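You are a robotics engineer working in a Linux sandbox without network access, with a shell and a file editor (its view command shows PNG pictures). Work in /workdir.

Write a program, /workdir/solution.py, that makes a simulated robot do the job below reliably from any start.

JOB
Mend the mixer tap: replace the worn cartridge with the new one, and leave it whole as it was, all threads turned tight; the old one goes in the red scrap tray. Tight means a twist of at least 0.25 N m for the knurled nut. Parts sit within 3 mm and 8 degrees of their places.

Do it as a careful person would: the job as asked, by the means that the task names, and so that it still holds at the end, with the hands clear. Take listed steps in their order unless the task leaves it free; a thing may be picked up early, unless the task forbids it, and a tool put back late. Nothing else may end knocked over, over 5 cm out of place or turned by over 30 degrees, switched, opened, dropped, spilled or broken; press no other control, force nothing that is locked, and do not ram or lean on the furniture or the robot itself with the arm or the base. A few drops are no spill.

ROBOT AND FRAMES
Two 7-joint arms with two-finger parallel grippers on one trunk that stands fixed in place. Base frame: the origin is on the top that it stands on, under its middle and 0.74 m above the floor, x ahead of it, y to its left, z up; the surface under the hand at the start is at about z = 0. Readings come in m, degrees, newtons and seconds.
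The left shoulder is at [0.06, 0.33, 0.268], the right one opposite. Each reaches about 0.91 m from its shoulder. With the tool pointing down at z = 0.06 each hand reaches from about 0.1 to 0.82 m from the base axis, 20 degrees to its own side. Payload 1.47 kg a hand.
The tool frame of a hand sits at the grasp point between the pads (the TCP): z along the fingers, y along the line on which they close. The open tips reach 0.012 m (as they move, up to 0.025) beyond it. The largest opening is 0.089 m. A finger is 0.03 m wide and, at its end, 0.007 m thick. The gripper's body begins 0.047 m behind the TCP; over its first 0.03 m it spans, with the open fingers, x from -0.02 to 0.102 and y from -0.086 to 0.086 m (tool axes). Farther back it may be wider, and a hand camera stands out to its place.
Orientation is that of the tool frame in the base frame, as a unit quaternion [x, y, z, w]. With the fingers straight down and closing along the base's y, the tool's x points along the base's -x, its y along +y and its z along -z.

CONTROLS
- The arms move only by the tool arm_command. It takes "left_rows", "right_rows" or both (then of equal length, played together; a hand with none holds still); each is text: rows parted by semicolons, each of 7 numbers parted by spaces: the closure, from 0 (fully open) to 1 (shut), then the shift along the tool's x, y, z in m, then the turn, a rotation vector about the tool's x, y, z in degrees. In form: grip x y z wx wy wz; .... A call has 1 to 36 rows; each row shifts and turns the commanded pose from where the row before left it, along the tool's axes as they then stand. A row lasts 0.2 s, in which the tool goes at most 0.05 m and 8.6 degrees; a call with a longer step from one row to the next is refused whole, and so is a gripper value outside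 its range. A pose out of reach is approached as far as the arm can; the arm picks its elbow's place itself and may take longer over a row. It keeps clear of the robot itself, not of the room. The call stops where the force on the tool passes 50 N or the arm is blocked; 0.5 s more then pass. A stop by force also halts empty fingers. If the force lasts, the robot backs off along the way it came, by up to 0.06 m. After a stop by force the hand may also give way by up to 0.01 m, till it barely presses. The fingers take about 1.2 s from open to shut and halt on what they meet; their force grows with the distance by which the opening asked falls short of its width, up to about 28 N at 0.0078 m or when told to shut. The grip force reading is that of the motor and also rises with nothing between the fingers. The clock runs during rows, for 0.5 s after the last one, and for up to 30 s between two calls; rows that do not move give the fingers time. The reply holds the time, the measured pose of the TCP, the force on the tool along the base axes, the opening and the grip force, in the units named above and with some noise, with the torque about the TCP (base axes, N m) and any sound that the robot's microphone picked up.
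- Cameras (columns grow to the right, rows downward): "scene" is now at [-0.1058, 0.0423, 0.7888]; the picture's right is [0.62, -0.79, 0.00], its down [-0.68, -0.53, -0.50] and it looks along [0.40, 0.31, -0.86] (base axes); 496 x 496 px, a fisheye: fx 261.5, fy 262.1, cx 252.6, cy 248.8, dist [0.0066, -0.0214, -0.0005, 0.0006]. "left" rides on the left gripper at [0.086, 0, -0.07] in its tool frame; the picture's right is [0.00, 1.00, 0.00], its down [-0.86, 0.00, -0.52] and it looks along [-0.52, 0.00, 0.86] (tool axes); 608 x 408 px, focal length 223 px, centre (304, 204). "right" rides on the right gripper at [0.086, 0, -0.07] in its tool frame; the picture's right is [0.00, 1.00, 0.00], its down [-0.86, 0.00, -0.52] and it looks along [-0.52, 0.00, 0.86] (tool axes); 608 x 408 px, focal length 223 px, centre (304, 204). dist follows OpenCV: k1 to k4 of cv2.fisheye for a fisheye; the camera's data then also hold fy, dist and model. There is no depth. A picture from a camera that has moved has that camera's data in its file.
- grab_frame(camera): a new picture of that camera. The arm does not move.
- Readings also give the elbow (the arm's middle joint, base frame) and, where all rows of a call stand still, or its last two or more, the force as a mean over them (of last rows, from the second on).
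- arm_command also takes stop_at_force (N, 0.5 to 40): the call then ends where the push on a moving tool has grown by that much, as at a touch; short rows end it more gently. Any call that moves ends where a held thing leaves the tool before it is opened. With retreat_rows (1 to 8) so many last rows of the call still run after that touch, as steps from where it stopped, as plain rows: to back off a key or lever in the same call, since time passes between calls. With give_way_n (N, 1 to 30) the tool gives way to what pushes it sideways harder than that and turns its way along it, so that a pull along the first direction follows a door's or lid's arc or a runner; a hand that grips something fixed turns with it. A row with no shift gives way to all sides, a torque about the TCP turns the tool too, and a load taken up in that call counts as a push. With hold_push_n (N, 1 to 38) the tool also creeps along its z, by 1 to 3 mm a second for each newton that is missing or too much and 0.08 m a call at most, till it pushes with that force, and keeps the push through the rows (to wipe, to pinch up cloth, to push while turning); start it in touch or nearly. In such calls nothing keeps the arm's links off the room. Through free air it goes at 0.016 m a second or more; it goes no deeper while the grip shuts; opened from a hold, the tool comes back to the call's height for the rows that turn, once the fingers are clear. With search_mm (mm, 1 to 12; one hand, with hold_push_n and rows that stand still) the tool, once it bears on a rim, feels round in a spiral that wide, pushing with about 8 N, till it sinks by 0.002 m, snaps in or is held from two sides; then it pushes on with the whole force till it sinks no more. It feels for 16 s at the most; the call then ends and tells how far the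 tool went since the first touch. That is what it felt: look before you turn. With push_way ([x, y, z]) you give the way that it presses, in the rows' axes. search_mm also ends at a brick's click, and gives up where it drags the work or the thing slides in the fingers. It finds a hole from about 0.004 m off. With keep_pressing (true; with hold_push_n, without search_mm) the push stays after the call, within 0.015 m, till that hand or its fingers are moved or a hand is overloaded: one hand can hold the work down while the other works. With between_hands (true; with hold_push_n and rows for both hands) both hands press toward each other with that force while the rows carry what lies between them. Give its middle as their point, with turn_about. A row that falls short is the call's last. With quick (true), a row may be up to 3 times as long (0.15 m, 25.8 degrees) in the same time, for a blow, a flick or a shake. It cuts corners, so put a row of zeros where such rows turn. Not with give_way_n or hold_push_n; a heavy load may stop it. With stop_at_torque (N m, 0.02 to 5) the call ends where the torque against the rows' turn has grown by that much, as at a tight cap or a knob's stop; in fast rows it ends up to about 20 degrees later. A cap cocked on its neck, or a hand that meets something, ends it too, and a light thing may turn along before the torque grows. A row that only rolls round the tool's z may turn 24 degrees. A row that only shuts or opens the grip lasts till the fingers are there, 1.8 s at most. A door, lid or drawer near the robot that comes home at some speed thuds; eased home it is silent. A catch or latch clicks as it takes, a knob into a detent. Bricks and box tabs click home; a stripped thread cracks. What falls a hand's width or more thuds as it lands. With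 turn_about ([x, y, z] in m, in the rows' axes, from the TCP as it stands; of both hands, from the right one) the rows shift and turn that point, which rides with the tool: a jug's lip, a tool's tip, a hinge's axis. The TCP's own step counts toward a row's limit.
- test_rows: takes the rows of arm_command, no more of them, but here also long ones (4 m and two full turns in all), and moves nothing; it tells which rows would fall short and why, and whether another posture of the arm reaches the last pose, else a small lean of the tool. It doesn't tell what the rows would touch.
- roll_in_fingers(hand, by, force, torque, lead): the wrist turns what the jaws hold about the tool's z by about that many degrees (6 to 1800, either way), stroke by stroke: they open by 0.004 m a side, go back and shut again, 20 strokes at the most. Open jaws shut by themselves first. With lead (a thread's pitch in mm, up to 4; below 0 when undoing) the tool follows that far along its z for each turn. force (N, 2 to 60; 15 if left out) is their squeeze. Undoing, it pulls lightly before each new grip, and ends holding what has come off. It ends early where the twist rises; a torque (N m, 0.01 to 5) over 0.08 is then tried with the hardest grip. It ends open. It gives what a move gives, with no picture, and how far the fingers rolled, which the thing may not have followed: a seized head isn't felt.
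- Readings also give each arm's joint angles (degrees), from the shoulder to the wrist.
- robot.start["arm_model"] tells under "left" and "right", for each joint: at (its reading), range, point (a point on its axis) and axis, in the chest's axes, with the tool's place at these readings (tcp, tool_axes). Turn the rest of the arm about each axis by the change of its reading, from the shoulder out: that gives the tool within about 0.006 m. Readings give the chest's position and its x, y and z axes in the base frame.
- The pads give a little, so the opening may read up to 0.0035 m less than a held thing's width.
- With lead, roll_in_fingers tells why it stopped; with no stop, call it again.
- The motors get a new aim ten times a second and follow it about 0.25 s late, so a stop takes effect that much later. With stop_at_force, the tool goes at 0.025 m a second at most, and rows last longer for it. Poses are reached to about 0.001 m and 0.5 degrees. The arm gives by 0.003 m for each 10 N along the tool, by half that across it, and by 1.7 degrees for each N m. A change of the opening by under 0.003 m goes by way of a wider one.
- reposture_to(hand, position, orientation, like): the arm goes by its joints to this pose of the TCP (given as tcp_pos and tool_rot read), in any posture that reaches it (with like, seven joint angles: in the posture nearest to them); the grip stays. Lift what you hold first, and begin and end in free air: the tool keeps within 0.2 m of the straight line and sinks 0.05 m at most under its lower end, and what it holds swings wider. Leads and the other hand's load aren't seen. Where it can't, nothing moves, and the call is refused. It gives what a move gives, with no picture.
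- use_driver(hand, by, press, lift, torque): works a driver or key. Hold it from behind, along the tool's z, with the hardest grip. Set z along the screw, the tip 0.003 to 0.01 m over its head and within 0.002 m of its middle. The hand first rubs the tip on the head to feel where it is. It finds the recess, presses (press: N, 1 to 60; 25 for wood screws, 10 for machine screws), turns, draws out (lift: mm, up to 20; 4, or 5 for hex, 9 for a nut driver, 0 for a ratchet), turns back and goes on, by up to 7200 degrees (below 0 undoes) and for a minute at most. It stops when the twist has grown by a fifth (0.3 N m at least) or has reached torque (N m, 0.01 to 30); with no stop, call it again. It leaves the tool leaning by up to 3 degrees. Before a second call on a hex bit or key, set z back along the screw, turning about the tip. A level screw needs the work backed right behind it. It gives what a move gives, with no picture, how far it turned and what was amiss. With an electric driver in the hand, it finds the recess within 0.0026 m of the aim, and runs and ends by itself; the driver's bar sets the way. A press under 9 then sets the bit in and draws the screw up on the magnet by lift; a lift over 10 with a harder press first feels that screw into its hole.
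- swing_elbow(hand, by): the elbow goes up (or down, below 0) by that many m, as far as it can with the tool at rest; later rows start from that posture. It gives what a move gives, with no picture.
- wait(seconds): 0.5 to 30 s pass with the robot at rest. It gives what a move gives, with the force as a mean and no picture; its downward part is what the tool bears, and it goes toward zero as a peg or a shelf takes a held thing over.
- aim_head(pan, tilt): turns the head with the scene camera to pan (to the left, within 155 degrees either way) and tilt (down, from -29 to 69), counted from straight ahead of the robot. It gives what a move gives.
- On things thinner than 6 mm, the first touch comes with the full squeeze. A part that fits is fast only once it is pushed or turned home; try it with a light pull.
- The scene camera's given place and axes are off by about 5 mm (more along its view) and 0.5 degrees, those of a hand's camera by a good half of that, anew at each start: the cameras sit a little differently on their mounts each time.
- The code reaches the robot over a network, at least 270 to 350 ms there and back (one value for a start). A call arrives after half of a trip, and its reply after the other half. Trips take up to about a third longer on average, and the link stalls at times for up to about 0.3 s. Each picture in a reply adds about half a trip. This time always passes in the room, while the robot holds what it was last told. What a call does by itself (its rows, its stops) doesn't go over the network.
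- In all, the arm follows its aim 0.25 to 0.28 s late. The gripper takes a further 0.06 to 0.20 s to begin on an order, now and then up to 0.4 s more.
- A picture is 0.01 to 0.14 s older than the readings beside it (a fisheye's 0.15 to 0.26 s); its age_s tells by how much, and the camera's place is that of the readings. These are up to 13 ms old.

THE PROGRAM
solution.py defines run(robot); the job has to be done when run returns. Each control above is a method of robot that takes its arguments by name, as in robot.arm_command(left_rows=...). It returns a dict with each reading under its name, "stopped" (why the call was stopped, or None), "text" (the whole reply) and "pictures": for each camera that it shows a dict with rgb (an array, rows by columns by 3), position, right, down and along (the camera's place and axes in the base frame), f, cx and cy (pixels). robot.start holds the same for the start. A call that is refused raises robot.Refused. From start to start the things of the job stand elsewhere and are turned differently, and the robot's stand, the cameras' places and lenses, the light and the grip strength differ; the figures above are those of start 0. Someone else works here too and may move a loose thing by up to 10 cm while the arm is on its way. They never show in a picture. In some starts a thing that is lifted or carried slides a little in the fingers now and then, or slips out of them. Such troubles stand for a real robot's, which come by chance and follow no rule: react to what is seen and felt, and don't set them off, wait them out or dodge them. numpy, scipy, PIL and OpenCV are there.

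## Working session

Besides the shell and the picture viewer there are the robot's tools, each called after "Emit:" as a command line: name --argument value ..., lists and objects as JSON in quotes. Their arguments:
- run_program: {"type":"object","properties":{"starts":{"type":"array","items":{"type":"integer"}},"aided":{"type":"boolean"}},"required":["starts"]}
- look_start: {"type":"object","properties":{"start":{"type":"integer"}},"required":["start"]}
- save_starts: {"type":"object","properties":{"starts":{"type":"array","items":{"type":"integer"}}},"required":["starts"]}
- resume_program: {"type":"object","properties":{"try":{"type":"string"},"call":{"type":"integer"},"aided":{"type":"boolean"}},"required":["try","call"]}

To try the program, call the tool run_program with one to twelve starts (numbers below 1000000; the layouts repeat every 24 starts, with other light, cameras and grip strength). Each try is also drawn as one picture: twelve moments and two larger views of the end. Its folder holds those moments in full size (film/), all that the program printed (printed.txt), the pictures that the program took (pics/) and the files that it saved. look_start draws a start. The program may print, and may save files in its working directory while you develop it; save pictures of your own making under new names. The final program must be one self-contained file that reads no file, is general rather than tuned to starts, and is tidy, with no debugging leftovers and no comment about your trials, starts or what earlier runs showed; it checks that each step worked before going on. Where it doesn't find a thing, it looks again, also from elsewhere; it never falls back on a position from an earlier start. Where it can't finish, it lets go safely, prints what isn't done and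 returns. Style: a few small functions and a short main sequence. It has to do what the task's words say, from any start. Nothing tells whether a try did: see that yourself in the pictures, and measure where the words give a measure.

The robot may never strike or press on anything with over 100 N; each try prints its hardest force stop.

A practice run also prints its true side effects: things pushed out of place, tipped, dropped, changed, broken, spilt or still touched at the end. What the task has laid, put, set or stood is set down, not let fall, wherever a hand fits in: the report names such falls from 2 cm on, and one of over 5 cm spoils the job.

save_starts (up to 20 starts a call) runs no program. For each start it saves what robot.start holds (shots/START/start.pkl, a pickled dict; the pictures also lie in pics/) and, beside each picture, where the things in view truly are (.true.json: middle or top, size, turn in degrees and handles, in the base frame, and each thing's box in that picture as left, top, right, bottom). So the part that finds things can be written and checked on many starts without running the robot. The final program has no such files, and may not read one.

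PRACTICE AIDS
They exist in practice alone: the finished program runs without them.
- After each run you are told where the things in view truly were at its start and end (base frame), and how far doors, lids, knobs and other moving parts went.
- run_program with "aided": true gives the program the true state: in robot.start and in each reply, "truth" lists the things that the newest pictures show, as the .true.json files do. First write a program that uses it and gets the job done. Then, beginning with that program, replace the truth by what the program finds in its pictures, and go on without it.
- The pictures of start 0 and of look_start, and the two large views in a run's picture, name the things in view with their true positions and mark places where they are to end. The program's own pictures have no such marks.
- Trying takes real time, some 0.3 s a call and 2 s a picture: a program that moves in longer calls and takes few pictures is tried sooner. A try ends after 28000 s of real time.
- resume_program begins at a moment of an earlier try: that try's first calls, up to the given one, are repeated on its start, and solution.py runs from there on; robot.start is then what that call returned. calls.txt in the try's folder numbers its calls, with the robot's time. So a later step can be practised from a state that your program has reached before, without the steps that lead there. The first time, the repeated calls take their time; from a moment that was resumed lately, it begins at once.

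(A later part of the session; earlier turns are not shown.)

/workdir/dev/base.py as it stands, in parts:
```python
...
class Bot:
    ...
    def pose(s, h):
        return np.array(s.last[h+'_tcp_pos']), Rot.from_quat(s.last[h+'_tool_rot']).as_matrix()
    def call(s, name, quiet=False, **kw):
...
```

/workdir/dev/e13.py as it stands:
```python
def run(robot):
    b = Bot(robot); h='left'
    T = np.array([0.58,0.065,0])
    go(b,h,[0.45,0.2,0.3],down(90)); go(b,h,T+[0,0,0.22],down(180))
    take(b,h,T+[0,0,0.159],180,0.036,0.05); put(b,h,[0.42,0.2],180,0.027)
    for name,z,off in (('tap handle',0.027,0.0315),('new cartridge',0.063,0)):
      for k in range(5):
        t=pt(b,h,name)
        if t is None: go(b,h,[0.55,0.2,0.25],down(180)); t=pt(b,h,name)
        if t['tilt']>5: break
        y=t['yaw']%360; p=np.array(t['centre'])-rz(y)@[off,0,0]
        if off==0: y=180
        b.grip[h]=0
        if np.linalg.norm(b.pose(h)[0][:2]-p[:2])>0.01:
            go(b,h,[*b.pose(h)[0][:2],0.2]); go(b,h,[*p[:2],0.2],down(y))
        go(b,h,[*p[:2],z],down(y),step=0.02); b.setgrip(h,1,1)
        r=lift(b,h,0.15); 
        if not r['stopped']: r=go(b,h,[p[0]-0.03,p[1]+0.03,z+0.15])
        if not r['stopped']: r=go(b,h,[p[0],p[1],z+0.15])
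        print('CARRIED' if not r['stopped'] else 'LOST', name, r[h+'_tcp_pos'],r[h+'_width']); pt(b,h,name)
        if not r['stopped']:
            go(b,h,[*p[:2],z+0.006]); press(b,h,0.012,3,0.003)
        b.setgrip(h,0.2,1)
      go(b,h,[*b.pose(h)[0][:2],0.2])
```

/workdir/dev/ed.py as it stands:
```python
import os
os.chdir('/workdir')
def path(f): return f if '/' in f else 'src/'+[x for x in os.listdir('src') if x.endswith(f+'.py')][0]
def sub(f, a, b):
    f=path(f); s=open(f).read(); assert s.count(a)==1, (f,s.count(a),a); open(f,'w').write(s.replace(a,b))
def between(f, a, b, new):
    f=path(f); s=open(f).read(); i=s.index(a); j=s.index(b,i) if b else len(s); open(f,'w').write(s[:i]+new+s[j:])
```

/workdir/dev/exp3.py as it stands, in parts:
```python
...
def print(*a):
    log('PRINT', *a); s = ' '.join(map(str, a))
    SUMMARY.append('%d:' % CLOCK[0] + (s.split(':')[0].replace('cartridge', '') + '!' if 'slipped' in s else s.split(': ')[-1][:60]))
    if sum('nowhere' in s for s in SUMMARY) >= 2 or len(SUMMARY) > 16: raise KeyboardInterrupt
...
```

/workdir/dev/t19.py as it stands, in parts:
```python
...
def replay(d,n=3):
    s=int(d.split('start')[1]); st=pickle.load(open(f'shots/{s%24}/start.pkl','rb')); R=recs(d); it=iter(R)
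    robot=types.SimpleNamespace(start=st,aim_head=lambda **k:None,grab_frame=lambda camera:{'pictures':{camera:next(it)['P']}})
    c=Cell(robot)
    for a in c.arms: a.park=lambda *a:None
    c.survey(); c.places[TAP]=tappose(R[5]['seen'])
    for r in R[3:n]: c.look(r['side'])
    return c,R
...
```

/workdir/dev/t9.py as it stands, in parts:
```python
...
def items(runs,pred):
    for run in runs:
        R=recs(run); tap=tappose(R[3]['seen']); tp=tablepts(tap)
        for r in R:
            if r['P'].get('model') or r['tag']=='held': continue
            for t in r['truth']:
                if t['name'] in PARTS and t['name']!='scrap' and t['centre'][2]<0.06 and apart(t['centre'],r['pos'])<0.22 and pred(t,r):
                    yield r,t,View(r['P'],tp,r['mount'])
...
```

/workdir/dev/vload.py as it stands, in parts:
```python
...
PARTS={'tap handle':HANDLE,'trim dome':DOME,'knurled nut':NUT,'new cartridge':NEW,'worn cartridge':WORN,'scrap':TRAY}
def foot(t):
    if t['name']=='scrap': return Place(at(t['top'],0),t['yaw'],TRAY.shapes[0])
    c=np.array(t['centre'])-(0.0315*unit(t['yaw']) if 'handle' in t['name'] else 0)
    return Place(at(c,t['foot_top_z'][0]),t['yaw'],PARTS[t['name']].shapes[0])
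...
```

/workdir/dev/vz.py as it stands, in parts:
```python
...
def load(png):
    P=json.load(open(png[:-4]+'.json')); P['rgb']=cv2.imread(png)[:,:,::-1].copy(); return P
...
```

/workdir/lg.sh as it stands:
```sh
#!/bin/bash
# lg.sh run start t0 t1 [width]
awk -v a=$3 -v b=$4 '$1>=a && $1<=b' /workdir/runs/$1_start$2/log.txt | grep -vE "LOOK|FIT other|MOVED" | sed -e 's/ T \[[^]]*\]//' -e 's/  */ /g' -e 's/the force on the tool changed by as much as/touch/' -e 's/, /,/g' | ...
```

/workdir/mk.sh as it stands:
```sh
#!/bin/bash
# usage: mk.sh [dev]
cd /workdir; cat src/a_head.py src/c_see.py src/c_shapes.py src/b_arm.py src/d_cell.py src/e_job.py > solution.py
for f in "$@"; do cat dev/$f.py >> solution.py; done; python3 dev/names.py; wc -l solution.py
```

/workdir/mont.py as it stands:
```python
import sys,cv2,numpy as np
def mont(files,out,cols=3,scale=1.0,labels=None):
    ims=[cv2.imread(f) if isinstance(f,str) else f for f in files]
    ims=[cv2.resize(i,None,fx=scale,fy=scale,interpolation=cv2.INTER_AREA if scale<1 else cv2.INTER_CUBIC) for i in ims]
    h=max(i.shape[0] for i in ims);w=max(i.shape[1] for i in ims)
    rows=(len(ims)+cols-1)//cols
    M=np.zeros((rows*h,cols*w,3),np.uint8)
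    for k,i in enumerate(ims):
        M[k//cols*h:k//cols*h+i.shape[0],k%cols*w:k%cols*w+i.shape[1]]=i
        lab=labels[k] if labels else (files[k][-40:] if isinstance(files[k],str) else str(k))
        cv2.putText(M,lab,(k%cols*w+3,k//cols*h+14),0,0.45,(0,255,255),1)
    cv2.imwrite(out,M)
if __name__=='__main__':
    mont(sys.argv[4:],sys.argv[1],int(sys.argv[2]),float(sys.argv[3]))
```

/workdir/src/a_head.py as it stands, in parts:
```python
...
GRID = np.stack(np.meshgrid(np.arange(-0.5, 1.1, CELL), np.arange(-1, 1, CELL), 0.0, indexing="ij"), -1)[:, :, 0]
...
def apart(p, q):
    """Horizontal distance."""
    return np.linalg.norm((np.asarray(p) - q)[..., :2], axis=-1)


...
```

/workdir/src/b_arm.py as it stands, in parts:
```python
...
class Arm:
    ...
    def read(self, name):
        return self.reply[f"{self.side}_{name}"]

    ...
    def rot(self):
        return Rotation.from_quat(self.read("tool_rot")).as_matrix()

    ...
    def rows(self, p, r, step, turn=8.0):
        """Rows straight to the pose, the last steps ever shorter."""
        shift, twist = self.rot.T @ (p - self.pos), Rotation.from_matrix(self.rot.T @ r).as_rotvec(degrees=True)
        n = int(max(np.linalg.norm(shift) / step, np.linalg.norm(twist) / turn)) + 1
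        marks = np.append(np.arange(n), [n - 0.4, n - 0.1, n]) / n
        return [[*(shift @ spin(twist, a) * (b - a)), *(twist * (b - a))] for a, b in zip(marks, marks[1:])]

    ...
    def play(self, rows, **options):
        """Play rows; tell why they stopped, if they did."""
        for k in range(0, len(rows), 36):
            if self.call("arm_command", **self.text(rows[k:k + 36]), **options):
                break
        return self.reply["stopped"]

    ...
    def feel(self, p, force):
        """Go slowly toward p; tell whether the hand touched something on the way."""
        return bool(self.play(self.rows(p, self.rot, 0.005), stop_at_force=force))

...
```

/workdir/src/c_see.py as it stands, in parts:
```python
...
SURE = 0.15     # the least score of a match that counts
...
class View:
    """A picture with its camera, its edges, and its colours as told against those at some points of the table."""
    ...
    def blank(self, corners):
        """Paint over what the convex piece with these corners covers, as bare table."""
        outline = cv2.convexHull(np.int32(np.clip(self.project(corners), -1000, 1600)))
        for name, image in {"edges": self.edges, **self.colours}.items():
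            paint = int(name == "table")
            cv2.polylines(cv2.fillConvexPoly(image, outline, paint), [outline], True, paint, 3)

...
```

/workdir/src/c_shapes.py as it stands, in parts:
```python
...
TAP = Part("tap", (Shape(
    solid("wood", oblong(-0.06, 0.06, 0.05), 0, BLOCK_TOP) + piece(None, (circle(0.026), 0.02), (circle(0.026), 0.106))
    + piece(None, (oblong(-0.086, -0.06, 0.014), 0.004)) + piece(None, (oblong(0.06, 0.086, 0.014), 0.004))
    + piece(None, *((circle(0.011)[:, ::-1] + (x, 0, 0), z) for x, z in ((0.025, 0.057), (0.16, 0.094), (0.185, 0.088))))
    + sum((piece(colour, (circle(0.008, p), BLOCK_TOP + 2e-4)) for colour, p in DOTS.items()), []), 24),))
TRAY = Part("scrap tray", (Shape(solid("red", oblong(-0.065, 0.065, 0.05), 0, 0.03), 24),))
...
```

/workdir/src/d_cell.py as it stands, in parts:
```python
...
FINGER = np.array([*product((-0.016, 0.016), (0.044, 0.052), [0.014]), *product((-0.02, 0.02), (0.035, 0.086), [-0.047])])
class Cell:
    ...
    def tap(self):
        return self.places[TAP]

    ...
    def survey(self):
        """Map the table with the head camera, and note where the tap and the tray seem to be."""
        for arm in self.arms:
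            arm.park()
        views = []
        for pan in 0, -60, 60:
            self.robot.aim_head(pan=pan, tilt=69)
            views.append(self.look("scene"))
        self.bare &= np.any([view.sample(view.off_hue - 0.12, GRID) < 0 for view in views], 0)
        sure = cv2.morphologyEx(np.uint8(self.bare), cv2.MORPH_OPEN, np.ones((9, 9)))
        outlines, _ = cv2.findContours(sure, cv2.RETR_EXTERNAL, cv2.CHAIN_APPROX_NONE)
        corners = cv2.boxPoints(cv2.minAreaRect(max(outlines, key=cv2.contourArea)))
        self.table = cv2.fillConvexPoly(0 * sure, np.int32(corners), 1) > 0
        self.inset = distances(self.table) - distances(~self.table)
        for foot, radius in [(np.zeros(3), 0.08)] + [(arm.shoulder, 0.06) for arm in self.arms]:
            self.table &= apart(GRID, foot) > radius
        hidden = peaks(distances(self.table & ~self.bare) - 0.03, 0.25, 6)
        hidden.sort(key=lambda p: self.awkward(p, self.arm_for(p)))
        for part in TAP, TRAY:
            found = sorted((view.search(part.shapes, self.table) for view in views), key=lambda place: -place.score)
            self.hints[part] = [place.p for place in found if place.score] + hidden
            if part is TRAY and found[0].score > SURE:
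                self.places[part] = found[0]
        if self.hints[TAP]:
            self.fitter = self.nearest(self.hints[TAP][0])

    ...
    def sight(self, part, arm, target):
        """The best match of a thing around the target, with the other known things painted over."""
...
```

```bash
cd /workdir; cat dev/vload.py; cat dev/t19.py; cat dev/t17.py
```

```text
import sys,pickle,glob,os,json,time
sys.path.insert(0,'/workdir'); sys.path.insert(0,'/workdir/dev')
from mont import mont
for f in ('a_head','c_see','c_shapes','b_arm','d_cell','e_job'): exec(open('/workdir/src/%s.py'%f).read())
np.set_printoptions(suppress=True, linewidth=200, precision=4)
def recs(run): return [dict(pickle.load(open(f,'rb')),f=f) for f in sorted(glob.glob(run+'/data/*.pkl'))]
def tappose(t): return Place(at(t['trim dome']['centre'],0),t['tap handle']['yaw'],TAP.shapes[0])
def tablepts(tap):
    g=np.stack(np.meshgrid(np.arange(-0.58,0.65,0.02),np.arange(-0.3,0.55,0.02),[0.]),-1).reshape(-1,3)
    return tap.put(g)
PARTS={'tap handle':HANDLE,'trim dome':DOME,'knurled nut':NUT,'new cartridge':NEW,'worn cartridge':WORN,'scrap':TRAY}
def foot(t):
    if t['name']=='scrap': return Place(at(t['top'],0),t['yaw'],TRAY.shapes[0])
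    c=np.array(t['centre'])-(0.0315*unit(t['yaw']) if 'handle' in t['name'] else 0)
    return Place(at(c,t['foot_top_z'][0]),t['yaw'],PARTS[t['name']].shapes[0])
def overlay(v,pl,size=0.05,out=300,draw=True):
    u=v.project(pl.p+[0,0,0.02]); d=np.linalg.norm(pl.p-v.eye); w=size*v.picture['f']/d; s=out/(2*w)
    M=np.array([[s,0,out/2-s*u[0]],[0,s,out/2-s*u[1]]])
    im=cv2.warpAffine(v.picture['rgb'][:,:,::-1],M,(out,out),flags=cv2.INTER_CUBIC)
    im=np.clip(im*(min(3,220/(1+np.percentile(im,98)))),0,255).astype(np.uint8)
    if draw and pl.shape:
        pieces = sorted((pl.put(c) for _, c in pl.shape.pieces), key=lambda c: (c[:, 2].max(), -np.linalg.norm(c.mean(0) - v.eye)))
        cv=np.zeros((out,out),np.uint8)
        for k,c in enumerate(pieces,1): cv2.fillConvexPoly(cv,cv2.convexHull(np.int32(np.clip(v.project(c)*s+M[:,2],-2000,2000)*16)),k,shift=4)
        e=(cv!=np.roll(cv,1,0))|(cv!=np.roll(cv,1,1)); yy,xx=np.mgrid[:out,:out]
        im[e&((xx+yy)%4<2)]=(0,255,0)
    return im
def dotpos(v,tap,colour):
    return v.fit(Shape(piece(colour,(circle(0.008),0.02)),1,'wood'),tap.put(DOTS[colour]),0.008)
_M={}
def true_mount(run,side):
    fn=f'{run}/mount_{side}.npy'
    if os.path.exists(fn): return np.load(fn)
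    R=recs(run); tap=tappose(R[2]['seen']); tp=tablepts(tap); obs=[]
    for r in R:
        if r['P'].get('model') or r['side']!=side: continue
        v=View(r['P'],tp,np.zeros(6))
        for c in DOTS:
            X=tap.put(DOTS[c]+0.02*UP); u=v.project(X)
            if not(20<u[0]<588 and 20<u[1]<380): continue
            q=dotpos(v,tap,c)
            if q.score>0.3: obs.append((v,X,v.project(q.p+0.02*UP),q.score))
    def res(x):
        o=[x/[.003,.003,.005,.006,.006,.006]*0.2]
        for v,X,u,_ in obs: v.remount(x); o.append(v.project(X)-u)
        return np.concatenate(o)
    s=least_squares(res,np.zeros(6),loss='soft_l1',f_scale=0.4,x_scale=1e-3)
    np.save(fn,s.x); return s.x
exec(open('/workdir/dev/vload.py').read())
import types
def replay(d,n=3):
    s=int(d.split('start')[1]); st=pickle.load(open(f'shots/{s%24}/start.pkl','rb')); R=recs(d); it=iter(R)
    robot=types.SimpleNamespace(start=st,aim_head=lambda **k:None,grab_frame=lambda camera:{'pictures':{camera:next(it)['P']}})
    c=Cell(robot)
    for a in c.arms: a.park=lambda *a:None
    c.survey(); c.places[TAP]=tappose(R[5]['seen'])
    for r in R[3:n]: c.look(r['side'])
    return c,R
if __name__=='__main__':
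  ims=[];names=[]
  for s in (1,4,8,10,12,14,17,20):
    c,R=replay(f'runs/029_start{s}',13); r=c.room()
    im=np.uint8(np.clip(np.dstack([r[0],r[4],r[-1]])*1200+90*(r[-1]>0)[...,None]+30*c.table[...,None],0,255))
    for p in c.hints[TRAY]: cv2.circle(im,tuple(map(int,cells(p)[::-1])),3,(0,255,0),-1)
    cv2.circle(im,tuple(map(int,cells(c.tap.put(np.array([.56,-.13,0])))[::-1])),10,(0,0,255),1)
    ims.append(np.ascontiguousarray(im[::-1,::-1])); names.append(str(s))
  mont(ims,'v/m.png',4,1.2,names)
import pickle,sys,numpy as np
np.set_printoptions(suppress=True,precision=2)
R=pickle.load(open(f'dev/res{sys.argv[1]}.pkl','rb'))
for r in R:
    for c in r[5]:
        if not c[2] and c[3] and c[0]>float(sys.argv[2]): print('FP',r[0][5:].replace('/data','').replace('_peek.pkl',''),r[1][:9],'%.2f'%c[0],c[1],c[4][:2],c[5][:2],'%.2f'%c[6][0],c[6][1][:5],'true %.2f'%max([c[0] for c in r[5] if c[2]],default=0))
for r in R:
    t=max([c[0] for c in r[5] if c[2]],default=0)
    if r[2] and r[4]<0.2 and t<0.15: print('LOW',r[0][5:].replace('/data','').replace('_peek.pkl',''),r[1][:9],r[3],'%.2f'%r[4],'%.2f'%t)
```

```bash
cd /workdir; cat > /tmp/e3.py <<'EOF'
exec(open('/workdir/dev/ed.py').read())
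sub('cell', '''            if part is TRAY and found[0].score > SURE:
''', '''            if found[0].score > SURE:
''')
sub('cell', '''        for foot, radius in [(np.zeros(3), 0.08)] + [(arm.shoulder, 0.06) for arm in self.arms]:
            self.table &= apart(GRID, foot) > radius
''', '''        for foot in np.zeros(3), *(arm.shoulder for arm in self.arms):
            self.table &= apart(GRID, foot) > 0.06
''')
EOF
python3 /tmp/e3.py
cat > dev/t21.py <<'EOF'
__name__='x'
exec(open('/workdir/dev/t19.py').read())
def resight(d,ks,part):
    c,R=replay(d,3); arm=c.arms[0]; c.places.pop(TRAY,None)
    for k in ks:
        r=R[k-1]; arm=[a for a in c.arms if a.side==r['side']][0]
        c.places={TAP:c.tap}
        for n,t in r['seen'].items():
            if n in PARTS and not t.get('tilt',0)>20 and PARTS[n] is not part: c.places[PARTS[n]]=foot(t)
        arm.reply={arm.side+'_tcp_pos':r['pos'],arm.side+'_tool_rot':Rotation.from_matrix(r['rot']).as_quat()}
        def peek(arm,target):
            view=View(r['P'],GRID[c.table][::7],r['mount'])
            for side in -1,1: view.blank(arm.pos + FINGER * (1, side, 1) @ arm.rot.T)
            return view
        c.peek=peek; t0=time.time()
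        q=c.sight(part,arm,c.tap.p); t=r['seen'][[n for n in PARTS if PARTS[n] is part][0]]
        print(k,'%.2f'%q.score,part.shapes.index(q.shape) if q.shape else None,q.p,'true',t['centre'],t['tilt'],'%.1f s'%(time.time()-t0))
if len(sys.argv)>1: resight(sys.argv[1],range(int(sys.argv[3]),int(sys.argv[4])+1),globals()[sys.argv[2]])
EOF
python3 dev/t21.py runs/032_start20 HANDLE 28 45; grep -E "SEARCH|PRINT|PICK|HELD|PRESS" runs/032_start23/log.txt | awk '$1>540' | cut -c1-150 | head -50
```

```text
28 0.21 1 [0.2449 0.0542 0.    ] true [0.076, 0.051, 0.012] 174 14.6 s
29 0.18 1 [0.2465 0.052  0.    ] true [0.076, 0.051, 0.012] 174 16.8 s
30 0.16 2 [0.5172 0.2538 0.    ] true [0.076, 0.051, 0.012] 174 13.9 s
31 0.14 1 [ 0.4241 -0.0021  0.    ] true [0.076, 0.051, 0.012] 174 12.3 s
32 0.21 3 [0.0469 0.0644 0.    ] true [0.076, 0.051, 0.012] 174 15.9 s
33 0.23 3 [0.0471 0.0644 0.    ] true [0.076, 0.051, 0.012] 174 8.5 s
34 0.22 3 [0.0483 0.0649 0.    ] true [0.076, 0.051, 0.012] 174 13.5 s
35 0.20 2 [0.516  0.2573 0.    ] true [0.076, 0.051, 0.012] 174 18.4 s
36 0.16 2 [0.231  0.0809 0.    ] true [0.076, 0.051, 0.012] 174 11.2 s
37 0.14 2 [0.4718 0.1568 0.    ] true [0.076, 0.051, 0.012] 174 11.8 s
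38 0.20 3 [0.0465 0.0639 0.    ] true [0.076, 0.051, 0.012] 174 14.8 s
39 0.20 1 [ 0.4173 -0.0242  0.    ] true [0.076, 0.051, 0.012] 174 14.8 s
40 0.20 3 [0.0464 0.0638 0.    ] true [0.076, 0.051, 0.012] 174 16.3 s
41 0.17 2 [0.5159 0.256  0.    ] true [0.076, 0.051, 0.012] 174 15.9 s
42 0.20 3 [0.0484 0.0648 0.    ] true [0.076, 0.051, 0.012] 174 12.9 s
43 0.16 2 [ 0.4114 -0.0426  0.    ] true [0.076, 0.051, 0.012] 174 12.2 s
44 0.15 1 [-0.0274  0.2778  0.    ] true [0.076, 0.051, 0.012] 174 12.6 s
45 0.17 1 [ 0.2304 -0.0146  0.    ] true [0.076, 0.051, 0.012] 174 12.7 s
 550.1 HELD new cartridge in tool [-2.4 12.7 68.4] centre [-0.4  0.8 31.3] yaw err 2.1 tilt 13 tilt (3, 0)
 553.2 PRINT fit new cartridge: the new cartridge slipped from the fingers
 564.9 PRESS new cartridge proud -7.1
 571.6 SEARCH new cartridge score 0.28 shape 0 at [ 0.1658 -0.2019  0.    ] err [-0.2 -0.9] yaw 3.6
 571.6 PICK new cartridge right
 595.4 HELD new cartridge in tool [-4.2  6.6 65.2] centre [-0.5  0.6 28.9] yaw err -2.1 tilt 6 tilt (6, 0)
 618.4 SEARCH new cartridge score 0.30 shape 0 at [ 0.3637 -0.2616  0.    ] err [-0.3 -0.6] yaw 0.0
 618.4 PICK new cartridge right
 641.2 HELD new cartridge in tool [-0.3 -0.2 63.2] centre [-0.1 -0.2 28.2] yaw err 1.2 tilt 0 tilt (0, 0)
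 654.0 PRINT fit new cartridge: the new cartridge slipped from the fingers
 666.6 PRESS new cartridge proud 0.1
 666.6 PICK new cartridge right
 685.1 HELD new cartridge in tool [17.8  6.7 41.9] centre [17.8  6.7 10.9] yaw err -28.4 tilt 72 tilt (0, 0)
 693.4 PRINT fit new cartridge: the new cartridge slipped from the fingers
 703.2 PRESS new cartridge proud -6.8
 708.3 SEARCH new cartridge score 0.03 shape 1 at [ 0.5054 -0.3022  0.    ] err [ 124.4 -288.2] yaw 167.6 tilt 90
 714.4 SEARCH new cartridge score 0.04 shape 1 at [ 0.3645 -0.0225  0.    ] err [-16.5  -8.5] yaw 89.5 tilt 90
 723.2 SEARCH new cartridge score 0.36 shape 1 at [ 0.3665 -0.0204  0.    ] err [-14.5  -6.4] yaw -90.5 tilt 90
 728.9 SEARCH new cartridge score 0.31 shape 1 at [ 0.3673 -0.0214  0.    ] err [-13.7  -7.4] yaw -91.1 tilt 90
 728.9 PICK new cartridge right
 756.2 HELD new cartridge in tool [16.4  0.1 40.1] centre [16.3 -0.  18.1] yaw err -74.6 tilt 90 tilt (60, 0)
 769.8 PRINT fit new cartridge: the new cartridge slipped from the fingers
 789.9 PRESS new cartridge proud -7.5
 794.6 SEARCH new cartridge score 0.18 shape 1 at [ 0.3682 -0.3812  0.    ] err [-3.8 13.8] yaw -92.0 tilt 90
 801.4 SEARCH new cartridge score 0.20 shape 1 at [ 0.3677 -0.3808  0.    ] err [-4.3 14.2] yaw -90.8 tilt 90
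 807.8 SEARCH knurled nut score 0.16 shape 0 at [ 0.3282 -0.3937  0.    ] err [-0.8 -0.7] yaw 30.0
 807.8 PICK knurled nut right
 833.8 HELD knurled nut in tool [ 1.4  0.1 24.9] centre [ 1.3  0.1 16.9] yaw err 30.0 tilt 0 tilt (0, 0)
 854.6 PICK new cartridge right
 881.9 HELD new cartridge in tool [21.  -0.8 31.6] centre [ 9.6 -0.6 11.7] yaw err -89.1 tilt 90 tilt (60, 0)
 917.5 SEARCH new cartridge score 0.27 shape 0 at [ 0.3276 -0.4015  0.    ] err [-0.4 -0.5] yaw -0.1
 917.5 PICK new cartridge right
 941.2 HELD new cartridge in tool [ 0.9  0.1 62.5] centre [ 0.8  0.2 27.5] yaw err -0.1 tilt 0 tilt (0, 0)
 954.4 PRINT fit new cartridge: the new cartridge slipped from the fingers
 967.8 PRESS new cartridge proud -7.4
 973.0 SEARCH new cartridge score 0.05 shape 1 at [ 0.5061 -0.3026  0.    ] err [465.1 -48.6] yaw -133.1 tilt 90
 979.8 SEARCH new cartridge score 0.03 shape 1 at [-0.0051 -0.2861  0.    ] err [-46.1 -32.1] yaw -22.5 tilt 90
 986.7 SEARCH new cartridge score 0.08 shape 1 at [ 0.5291 -0.3763  0.    ] err [ 488.1 -122.3] yaw 109.4 tilt 90
 994.1 SEARCH new cartridge score 0.03 shape 1 at [-0.0223 -0.3359  0.    ] err [-63.3 -81.9] yaw -53.1 tilt 90
1001.0 SEARCH new cartridge score 0.07 shape 1 at [ 0.05   -0.2598  0.    ] err [ 9.  -5.8] yaw -88.8 tilt 90
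1009.1 SEARCH new cartridge score 0.03 shape 0 at [-0.1017  0.1861  0.    ] err [-142.7  440.1] yaw -52.5 tilt 90
1021.6 SEARCH new cartridge score 0.04 shape 1 at [ 0.4989 -0.2074  0.    ] err [457.9  46.6] yaw 166.9 tilt 90
1033.3 SEARCH new cartridge score 0.05 shape 1 at [0.6038 0.0197 0.    ] err [562.8 273.7] yaw 57.5 tilt 90
1046.4 SEARCH new cartridge score 0.04 shape 1 at [-0.0121 -0.3168  0.    ] err [-53.1 -62.8] yaw 148.1 tilt 90
1053.3 SEARCH new cartridge score 0.04 shape 1 at [ 0.4959 -0.2089  0.    ] err [454.9  45.1] yaw -145.0 tilt 90
1053.3 PRINT fit new cartridge: the new cartridge is nowhere to be seen
1069.3 PRESS new cartridge proud -6.6
1076.1 SEARCH new cartridge score 0.05 shape 1 at [ 0.4635 -0.0188  0.    ] err [422.5 235.2] yaw 90.6 tilt 90
1083.0 SEARCH new cartridge score 0.09 shape 1 at [ 0.2082 -0.0779  0.    ] err [167.2 176.1] yaw 131.2 tilt 90
1089.9 SEARCH new cartridge score 0.04 shape 1 at [ 0.0506 -0.2433  0.    ] err [ 9.6 10.7] yaw -53.1 tilt 90
```

```bash
cd /workdir; grep -E "SEARCH|PRINT|PICK|HELD|PRESS|STEP|LOOK" runs/032_start4/log.txt | awk '$1>480 && $1<680' | cut -c1-150; grep -B3 -A2 "passed" runs/032_start10/log.txt | sed -e 's/ T \[[^]]*\]//' | cut -c1-220
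```

```text
 490.9 LOOK 27 held
 490.9 HELD worn cartridge in tool [-0.3  0.3 62.6] centre [-0.2  0.3 28.6] yaw err 0.1 tilt 0 tilt (0, 0)
 499.3 PRINT scrap worn cartridge: the worn cartridge slipped from the fingers
 512.5 PRESS worn cartridge proud -6.4
 512.5 LOOK 28 pressed
 528.1 LOOK 29 peek
 528.1 SEARCH scrap tray score 0.41 shape 0 at [0.2911 0.3821 0.    ] err [-3.9  2.1] yaw -0.2
 549.4 LOOK 30 peek
 549.4 SEARCH worn cartridge score 0.23 shape 1 at [ 0.3434 -0.2274  0.    ] err [10.4 -5.4] yaw -90.0 tilt 90
 554.3 LOOK 31 peek
 554.3 SEARCH worn cartridge score 0.29 shape 1 at [ 0.3464 -0.2289  0.    ] err [13.4 -6.9] yaw -90.0 tilt 90
 558.2 LOOK 32 peek
 558.2 SEARCH new cartridge score 0.22 shape 0 at [ 0.3047 -0.2402  0.    ] err [-0.3 -0.2] yaw 3.2
 558.2 PICK new cartridge right
 571.9 LOOK 33 approach
 585.4 LOOK 34 held
 585.4 HELD new cartridge in tool [ 1.6  0.2 62.6] centre [ 1.7  0.3 27.6] yaw err -1.1 tilt 0 tilt (0, 0)
 603.0 PICK worn cartridge right
 613.8 LOOK 35 approach
 626.8 LOOK 36 held
 626.8 HELD worn cartridge in tool [-18.4   0.1  41.9] centre [-18.4  -0.   17.9] yaw err -91.2 tilt 90 tilt (0, 0)
 651.4 LOOK 37 peek
 651.4 SEARCH worn cartridge score 0.42 shape 1 at [ 0.3098 -0.2039  0.    ] err [ 4.8 15.1] yaw -91.1 tilt 90
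 651.4 PICK worn cartridge left
 676.6 LOOK 38 approach
 385.4    play l [0.1142, 0.0687, 0.2297] h 41.9 lean 0.2 F [0.9, -0.6, -0.9] w 0.0477 J [ 67 -42   9 151   6  70 113] 
 388.4    reposture_to l [0.2507, 0.218, 0.2296] h -15.4 lean 0.0 F [0.5, 0.1, 0.1] w 0.0477 J [ 30 -54   0 157   0  76  14] 
 395.9    play l [0.2484, 0.2168, 0.0703] h -15.7 lean 0.8 F [-0.2, 0.2, -0.1] w 0.0477 J [ 30 -35   1 176   1  39  14] 
 399.4    play l [0.2512, 0.2188, 0.0235] h -15.7 lean 0.7 F [-0.6, -0.4, -0.4] w 0.0477 J [ 29 -19   0 178   1  22  13] stopped in row 12 (left hand): the force on the tool passed its limit at 50
 400.8    play l [0.2516, 0.2185, 0.0234] h -15.7 lean 0.7 F [-0.21, 0.07, -0.17] w 0.0636 J [ 29 -19   0 178   1  22  13] 
 403.1    play l [0.2509, 0.2184, 0.2305] h -15.7 lean 0.0 F [0.4, -0.9, 0.2] w 0.0636 J [ 28 -54   1 157   1  76  13] 
```

```bash
cd /workdir; cat > dev/t22.py <<'EOF'
import glob,pickle,numpy as np
n=0
for d in sorted(glob.glob('runs/0[23]*_start*')):
    fs=sorted(glob.glob(d+'/data/*.pkl')); last={}; out=[]
    for f in fs:
        try: r=pickle.load(open(f,'rb'))
        except Exception: continue
        for t in r['truth']:
            if t['name'] in ('leaflet','scrap'):
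                c=np.array(t.get('centre',t.get('top')))
                if t['name'] in last and np.linalg.norm(c-last[t['name']])>0.003: out.append((f.split('/')[-1][:-4],t['name'],(c-last[t['name']]).round(3).tolist()))
                last[t['name']]=c
    n+=1
    if out: print(d,out)
print(n)
EOF
python3 dev/t22.py; grep -h MOVED runs/0[23]*/log.txt | awk '{print $3,$4}' | sort | uniq -c
```

```text
runs/025_start12 [('016_peek', 'leaflet', [0.007, -0.001, 0.0])]
runs/031_start5 [('087_pressed', 'leaflet', [0.004, 0.003, 0.0])]
84
     47 handle [
      3 handle [0.1231
      1 handle [0.158
      9 handle [0.1649
      3 handle [0.1651
      3 handle [0.1712
      6 handle [0.1775
      3 handle [0.1828
      3 handle [0.1911
      5 handle [0.2158
      3 handle [0.235
      2 handle [0.238
      3 handle [0.2448
      2 handle [0.2766
      3 handle [0.2992
     30 handle [0.3006
      3 handle [0.4064
      3 handle [0.4252
      3 handle [0.6362
      3 handle [0.6544
     68 knurled nut
    236 new cartridge
      1 scrap tray
    100 trim dome
     51 worn cartridge
```

```bash
cd /workdir; grep -nE "LOOK (8[0-7]) " runs/031_start5/log.txt; python3 - <<'EOF'
import pickle,glob
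for f in sorted(glob.glob('runs/031_start5/data/*.pkl'))[70:88]:
    r=pickle.load(open(f,'rb')); t=[t for t in r['truth'] if t['name']=='leaflet']
    print(f[-16:],t and (t[0]['centre'],t[0]['yaw']))
EOF
```

```text
782:1322.3 LOOK 80 approach
793:1337.6 LOOK 81 held
812:1367.6 LOOK 82 pressed
817:1372.3 LOOK 83 peek
822:1379.4 LOOK 84 peek
830:1394.3 LOOK 85 approach
842:1411.2 LOOK 86 held
860:1439.8 LOOK 87 pressed
ata/071_held.pkl ([0.508, -0.122, 0.133], -47.0)
/072_pressed.pkl ([0.508, -0.122, 0.133], -47.0)
ata/073_peek.pkl ([0.508, -0.122, 0.133], -47.0)
074_approach.pkl ([0.508, -0.122, 0.133], -47.0)
ata/075_held.pkl ([0.508, -0.122, 0.133], -47.0)
ata/076_peek.pkl ([0.508, -0.122, 0.133], -47.0)
077_approach.pkl ([0.508, -0.122, 0.133], -47.0)
ata/078_held.pkl ([0.508, -0.122, 0.133], -47.0)
ata/079_peek.pkl ([0.508, -0.122, 0.133], -47.0)
080_approach.pkl ([0.508, -0.122, 0.133], -47.0)
ata/081_held.pkl ([0.508, -0.122, 0.133], -47.0)
/082_pressed.pkl ([0.508, -0.122, 0.133], -47.0)
ata/083_peek.pkl ([0.508, -0.122, 0.133], -47.0)
ata/084_peek.pkl ([0.508, -0.122, 0.133], -47.0)
085_approach.pkl ([0.508, -0.122, 0.133], -47.0)
ata/086_held.pkl ([0.508, -0.122, 0.133], -47.0)
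/087_pressed.pkl ([0.512, -0.119, 0.133], -48.0)
ata/088_peek.pkl ([0.512, -0.119, 0.133], -48.0)
```

```bash
cd /workdir; ./lg.sh 031 5 1411 1440 200; grep " TAP " runs/031_start5/log.txt
```

```text
1411.2 play r [0.2916,-0.4625,0.0562] h 47.0 lean 0.2 F [0.8,-0.6,-1.0] w 0.0361 J [-26 -19 -4 169 -2 29 -75] 
1411.2 HELD handle in tool [ 1.6 -0.4 26.2] centre [-29.8 -0.4 9.1] yaw err -0.1 tilt 0 tilt (0,0)
1414.2 play r [0.2904,-0.4632,0.2309] h 47.2 lean 0.3 F [0.5,0.2,-0.8] w 0.0361 J [-26 -42 -2 151 -1 70 -75] 
1416.5 reposture_to r [0.25,-0.2015,0.2297] h 135.3 lean 0.1 F [-0.3,-0.3,-0.1] w 0.0361 J [ 34 -51 0 156 0 74 -100] 
1419.4 play r [0.2508,-0.2009,0.1889] h 135.1 lean 0.1 F [0.0,-0.2,-0.5] w 0.0361 J [ 34 -50 0 162 0 67 -100] 
1420.9 play r [0.251,-0.2008,0.1892] h 135.1 lean 0.1 F [0.09,0.0,-0.49] w 0.0361 J [ 34 -50 0 162 0 67 -100] 
1422.4 play r [0.2639,-0.2006,0.2004] h 129.6 lean 8.1 F [0.1,-0.4,-1.2] w 0.0361 J [ 33 -41 -5 155 2 71 -100] 
1424.3 move r [0.2637,-0.2007,0.2003] h 129.7 lean 8.0 F [-0.1,0.07,-0.44] w 0.0442 J [ 33 -41 -5 155 2 71 -100] 
1426.2 play r [0.2637,-0.2007,0.2003] h 129.7 lean 8.0 F [0.1,0.08,-0.03] w 0.0002 J [ 33 -41 -5 155 2 71 -100] 
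1426.2 PRINT fit handle: the handle slipped from the fingers
1427.8 play r [0.2637,-0.2007,0.2002] h 129.7 lean 8.0 F [-0.26,-0.09,0.12] w 0.0161 J [ 33 -41 -5 155 2 71 -100] 
1429.5 play r [0.2638,-0.2015,0.2298] h 129.8 lean 0.4 F [0.3,0.9,0.7] w 0.0161 J [ 33 -48 0 155 0 73 -97] 
1430.8 play r [0.2638,-0.2015,0.2295] h 129.8 lean 0.4 F [-0.24,-0.13,-0.08] w 0.0 J [ 33 -48 0 155 0 73 -97] 
1433.7 reposture_to r [0.2506,-0.2014,0.23] h 39.6 lean 0.3 F [-0.3,-0.2,-0.2] w 0.0 J [ 33 -51 0 156 0 74 -6] 
1435.5 play r [0.2505,-0.2019,0.2066] h 39.7 lean 0.3 F [0.7,0.5,0.5] w 0.0 J [ 32 -50 0 160 0 71 -6] 
1438.0 play r [0.2509,-0.2015,0.1767] h 39.7 lean 0.3 F [0.0,-0.1,0.4] w 0.0 J [ 32 -49 1 164 0 65 -6] 
1439.8 play r [0.2515,-0.2004,0.2307] h 39.7 lean 0.4 F [0.4,0.0,-0.5] w 0.0 J [ 32 -51 1 156 0 74 -6] 
1439.8 PRESS handle proud -7.8
1439.8 TRUE {'name': 'tap handle','centre': [0.329,-0.162,0.024],'size': [0.099,0.036,0.034],'yaw': -134.0,'tilt': 159,'foot_top_z': [-0.01,0.058]}
  90.6 TAP score 0.29 shape 0 at [ 0.2507 -0.2014  0.    ] err [-0.3  0.6] yaw 0.1 fitter right mount [-0.4 -0.1  2.  -2.2  3.2 -1. ]
```

```bash
cd /workdir; cat > /tmp/e4.py <<'EOF'
exec(open('/workdir/dev/ed.py').read())
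sub('arm', 'return bool(self.play(self.rows(p, self.rot, 0.005), stop_at_force=force))', 'return bool(self.play(self.rows(p, self.rot, 0.003), stop_at_force=force))')
EOF
python3 /tmp/e4.py; ./mk.sh hook; awk 'length>120 {print FILENAME": "FNR": "length}' src/*.py | wc -l; which pyflakes flake8 pycodestyle black
```

```text
unused: ['b_survey_search']
1153 solution.py
20
which: no pyflakes in (/usr/local/sbin:/usr/local/bin:/usr/sbin:/usr/bin:/sbin:/bin)
which: no flake8 in (/usr/local/sbin:/usr/local/bin:/usr/sbin:/usr/bin:/sbin:/bin)
which: no pycodestyle in (/usr/local/sbin:/usr/local/bin:/usr/sbin:/usr/bin:/sbin:/bin)
which: no black in (/usr/local/sbin:/usr/local/bin:/usr/sbin:/usr/bin:/sbin:/bin)
```

Emit:
run_program --starts '[58,65,68,62,52,53,59,48,50,69]' --aided true

```text
start 58: the program ran to its end; ended at 841 s after 376 calls; force stops 0; side effects: none; picture: runs/033_start58/film.png
truly, at the start (base frame, m): new cartridge middle [0.118, -0.082, 0.035], turned 143.0 degrees; tap handle middle [0.115, 0.102, 0.15], turned 90.0 degrees; trim dome middle [0.115, 0.07, 0.117], turned 90.0 degrees; scrap top [0.245, 0.63, 0.004], turned 86.0 degrees
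truly, at the end (base frame, m): tap handle middle [0.115, 0.102, 0.15], turned 90.0 degrees; trim dome middle [0.115, 0.07, 0.117], turned -67.0 degrees
['tap err [ 0.6 -0.4] -0.0', '674:fit trim dome: the trim dome slipped from the fingers', '840:The tap is mended.'] cpu 74 t 840

start 65: the program ran to its end; ended at 960 s after 419 calls; force stops 0; side effects: none; picture: runs/033_start65/film.png
truly, at the start (base frame, m): new cartridge middle [0.317, 0.132, 0.035], turned 178.0 degrees; tap handle middle [0.165, 0.152, 0.15], turned 90.0 degrees; trim dome middle [0.165, 0.12, 0.117], turned 90.0 degrees; scrap top [0.295, 0.68, 0.004], turned 86.0 degrees; red scrap tray middle [0.295, 0.68, 0.015], turned 86.0 degrees
truly, at the end (base frame, m): tap handle middle [0.166, 0.152, 0.15], turned 89.0 degrees; trim dome middle [0.165, 0.12, 0.117], turned 72.0 degrees
['tap err [-0.4 -0.6] 0.0', '281:remove knurled nut: the knurled nut slipped from the fingers', '960:The tap is mended.'] cpu 64 t 960

start 68: the program ran to its end; ended at 955 s after 415 calls; force stops 0; side effects: none; picture: runs/033_start68/film.png
truly, at the start (base frame, m): new cartridge middle [0.311, 0.219, 0.035], turned 67.0 degrees; tap handle middle [0.185, -0.002, 0.15], turned -90.0 degrees; trim dome middle [0.185, 0.03, 0.117], turned -90.0 degrees; leaflet middle [0.533, 0.043, 0.133], turned -109.0 degrees
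truly, at the end (base frame, m): tap handle middle [0.184, -0.002, 0.15], turned -92.0 degrees; trim dome middle [0.185, 0.03, 0.117], turned -80.0 degrees; worn cartridge middle [0.05, -0.527, 0.039], turned -48.0 degrees; scrap top [0.055, -0.53, 0.004], turned -94.0 degrees
['tap err [0.3 0.6] -0.2', '374:scrap worn cartridge: the worn cartridge slipped from the fingers', '954:The tap is mended.'] cpu 80 t 954

start 62: the program ran to its end; ended at 1359 s after 518 calls; force stops 0; side effects: mt lever on the floor; picture: runs/033_start62/film.png
truly, at the start (base frame, m): new cartridge middle [0.184, -0.313, 0.035], turned -112.0 degrees; tap handle middle [0.115, -0.098, 0.15], turned 90.0 degrees; trim dome middle [0.115, -0.13, 0.117], turned 90.0 degrees; scrap top [0.245, 0.43, 0.004], turned 86.0 degrees
truly, at the end (base frame, m): new cartridge middle [0.115, -0.13, 0.114], turned 91.0 degrees; knurled nut middle [0.115, -0.13, 0.113], turned 83.0 degrees; trim dome middle [0.115, -0.13, 0.117], turned 110.0 degrees; worn cartridge middle [0.246, 0.428, 0.039], turned 152.0 degrees; scrap top [0.245, 0.43, 0.004], turned 86.0 degrees
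['tap err [ 0.2 -1. ] 0.0', '126:remove handle: the handle slipped from the fingers', '309:remove knurled nut: the knurled nut slipped from the fingers', '415 REFUSED', '527:fit new cartridge: the new cartridge slipped from the fingers', '613:fit new cartridge: the new cartridge is not where it was', '999:fit handle: the handle slipped from the fingers', '1181:fit handle: the handle is nowhere to be seen', '1358:fit handle: the handle is nowhere to be seen', 'ABORT'] cpu 342 t 1358

start 52: the program ran to its end; ended at 883 s after 392 calls; force stops 0; side effects: none; picture: runs/033_start52/film.png
truly, at the start (base frame, m): new cartridge middle [0.307, -0.24, 0.035], turned -2.0 degrees; tap handle middle [0.165, -0.148, 0.15], turned 90.0 degrees; trim dome middle [0.165, -0.18, 0.117], turned 90.0 degrees; scrap top [0.295, 0.38, 0.004], turned 86.0 degrees
truly, at the end (base frame, m): tap handle middle [0.164, -0.147, 0.15], turned 92.0 degrees; trim dome middle [0.165, -0.18, 0.117], turned 86.0 degrees; worn cartridge middle [0.294, 0.385, 0.039], turned 7.0 degrees; scrap top [0.295, 0.38, 0.004], turned 86.0 degrees
['tap err [-1.4  0.2] -0.0', '883:The tap is mended.'] cpu 62 t 883

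start 53: the program ran to its end; ended at 957 s after 446 calls; force stops 0; side effects: none; picture: runs/033_start53/film.png
truly, at the start (base frame, m): new cartridge middle [0.199, 0.001, 0.035], turned -94.0 degrees; tap handle middle [0.274, -0.224, 0.15], turned -45.0 degrees; trim dome middle [0.251, -0.202, 0.117], turned -45.0 degrees; scrap top [0.555, -0.69, 0.004], turned -49.0 degrees; leaflet middle [0.508, -0.122, 0.133], turned -47.0 degrees
truly, at the end (base frame, m): tap handle middle [0.274, -0.224, 0.15], turned -45.0 degrees; trim dome middle [0.251, -0.202, 0.117], turned 45.0 degrees; worn cartridge middle [0.555, -0.689, 0.039], turned 64.0 degrees; scrap top [0.555, -0.69, 0.004], turned -49.0 degrees
['tap err [0.1 1.1] 0.1', '402:fit new cartridge: the new cartridge is not where it was', '443:fit new cartridge: the new cartridge slipped from the fingers', '803:fit handle: the handle slipped from the fingers', '957:The tap is mended.'] cpu 73 t 957

start 59: the program ran to its end; ended at 1021 s after 455 calls; force stops 0; side effects: none; picture: runs/033_start59/film.png
truly, at the start (base frame, m): new cartridge middle [0.126, 0.066, 0.035], turned 99.0 degrees; tap handle middle [0.235, -0.152, 0.15], turned -90.0 degrees; trim dome middle [0.235, -0.12, 0.117], turned -90.0 degrees; scrap top [0.105, -0.68, 0.004], turned -94.0 degrees; leaflet middle [0.535, -0.245, 0.133], turned -78.0 degrees
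truly, at the end (base frame, m): new cartridge middle [0.235, -0.12, 0.114], turned -88.0 degrees; tap handle middle [0.236, -0.153, 0.15], turned -88.0 degrees; knurled nut middle [0.235, -0.12, 0.113], turned -109.0 degrees; trim dome middle [0.235, -0.12, 0.117], turned 37.0 degrees; worn cartridge middle [0.105, -0.679, 0.039], turned -128.0 degrees; scrap top [0.105, -0.68, 0.004], turned -94.0 degrees
['tap err [0.1 0.4] -0.2', '618:fit trim dome: the trim dome slipped from the fingers', '705:fit trim dome: the trim dome slipped from the fingers', '1020:The tap is mended.'] cpu 72 t 1020

start 48: the program ran to its end; ended at 866 s after 396 calls; force stops 0; side effects: none; picture: runs/033_start48/film.png
truly, at the start (base frame, m): new cartridge middle [0.764, 0.199, 0.035], turned -131.0 degrees; tap handle middle [0.548, 0.065, 0.15], turned 180.0 degrees; trim dome middle [0.58, 0.065, 0.117], turned 180.0 degrees; scrap top [0.02, 0.195, 0.004], turned 176.0 degrees; leaflet middle [0.548, -0.216, 0.133], turned 162.0 degrees
truly, at the end (base frame, m): tap handle middle [0.547, 0.065, 0.15], turned 179.0 degrees; trim dome middle [0.58, 0.065, 0.117], turned -167.0 degrees; worn cartridge middle [0.023, 0.205, 0.039], turned -155.0 degrees; scrap top [0.02, 0.195, 0.004], turned 176.0 degrees
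['tap err [-0.5 -1.2] -0.2', '435:fit new cartridge: the new cartridge slipped from the fingers', '865:The tap is mended.'] cpu 61 t 865

start 50: the program ran to its end; ended at 762 s after 337 calls; force stops 0; side effects: none; picture: runs/033_start50/film.png
truly, at the start (base frame, m): new cartridge middle [0.534, 0.164, 0.035], turned -47.0 degrees; tap handle middle [0.548, 0.065, 0.15], turned 180.0 degrees; trim dome middle [0.58, 0.065, 0.117], turned 180.0 degrees; scrap top [0.02, 0.195, 0.004], turned 176.0 degrees; leaflet middle [0.581, -0.182, 0.133], turned 162.0 degrees
truly, at the end (base frame, m): tap handle middle [0.548, 0.065, 0.15], turned 179.0 degrees; trim dome middle [0.58, 0.065, 0.117], turned -169.0 degrees; worn cartridge middle [0.025, 0.203, 0.039], turned -149.0 degrees; scrap top [0.02, 0.195, 0.004], turned 176.0 degrees
['tap err [-0.3 -0.2] -0.1', '761:The tap is mended.'] cpu 61 t 761

start 69: the program ran to its end; ended at 744 s after 347 calls; force stops 0; side effects: none; picture: runs/033_start69/film.png
truly, at the start (base frame, m): new cartridge middle [0.154, -0.03, 0.035], turned -133.0 degrees; tap handle middle [0.235, -0.152, 0.15], turned -90.0 degrees; trim dome middle [0.235, -0.12, 0.117], turned -90.0 degrees; scrap top [0.105, -0.68, 0.004], turned -94.0 degrees; leaflet middle [0.589, -0.235, 0.133], turned -106.0 degrees
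truly, at the end (base frame, m): tap handle middle [0.235, -0.152, 0.15], turned -91.0 degrees; trim dome middle [0.235, -0.12, 0.117], turned -120.0 degrees; worn cartridge middle [0.106, -0.68, 0.039], turned -128.0 degrees; scrap top [0.105, -0.68, 0.004], turned -94.0 degrees
['tap err [ 1.  -0.2] -0.0', '739 REFUSED', '743:The tap is mended.'] cpu 50 t 743
```

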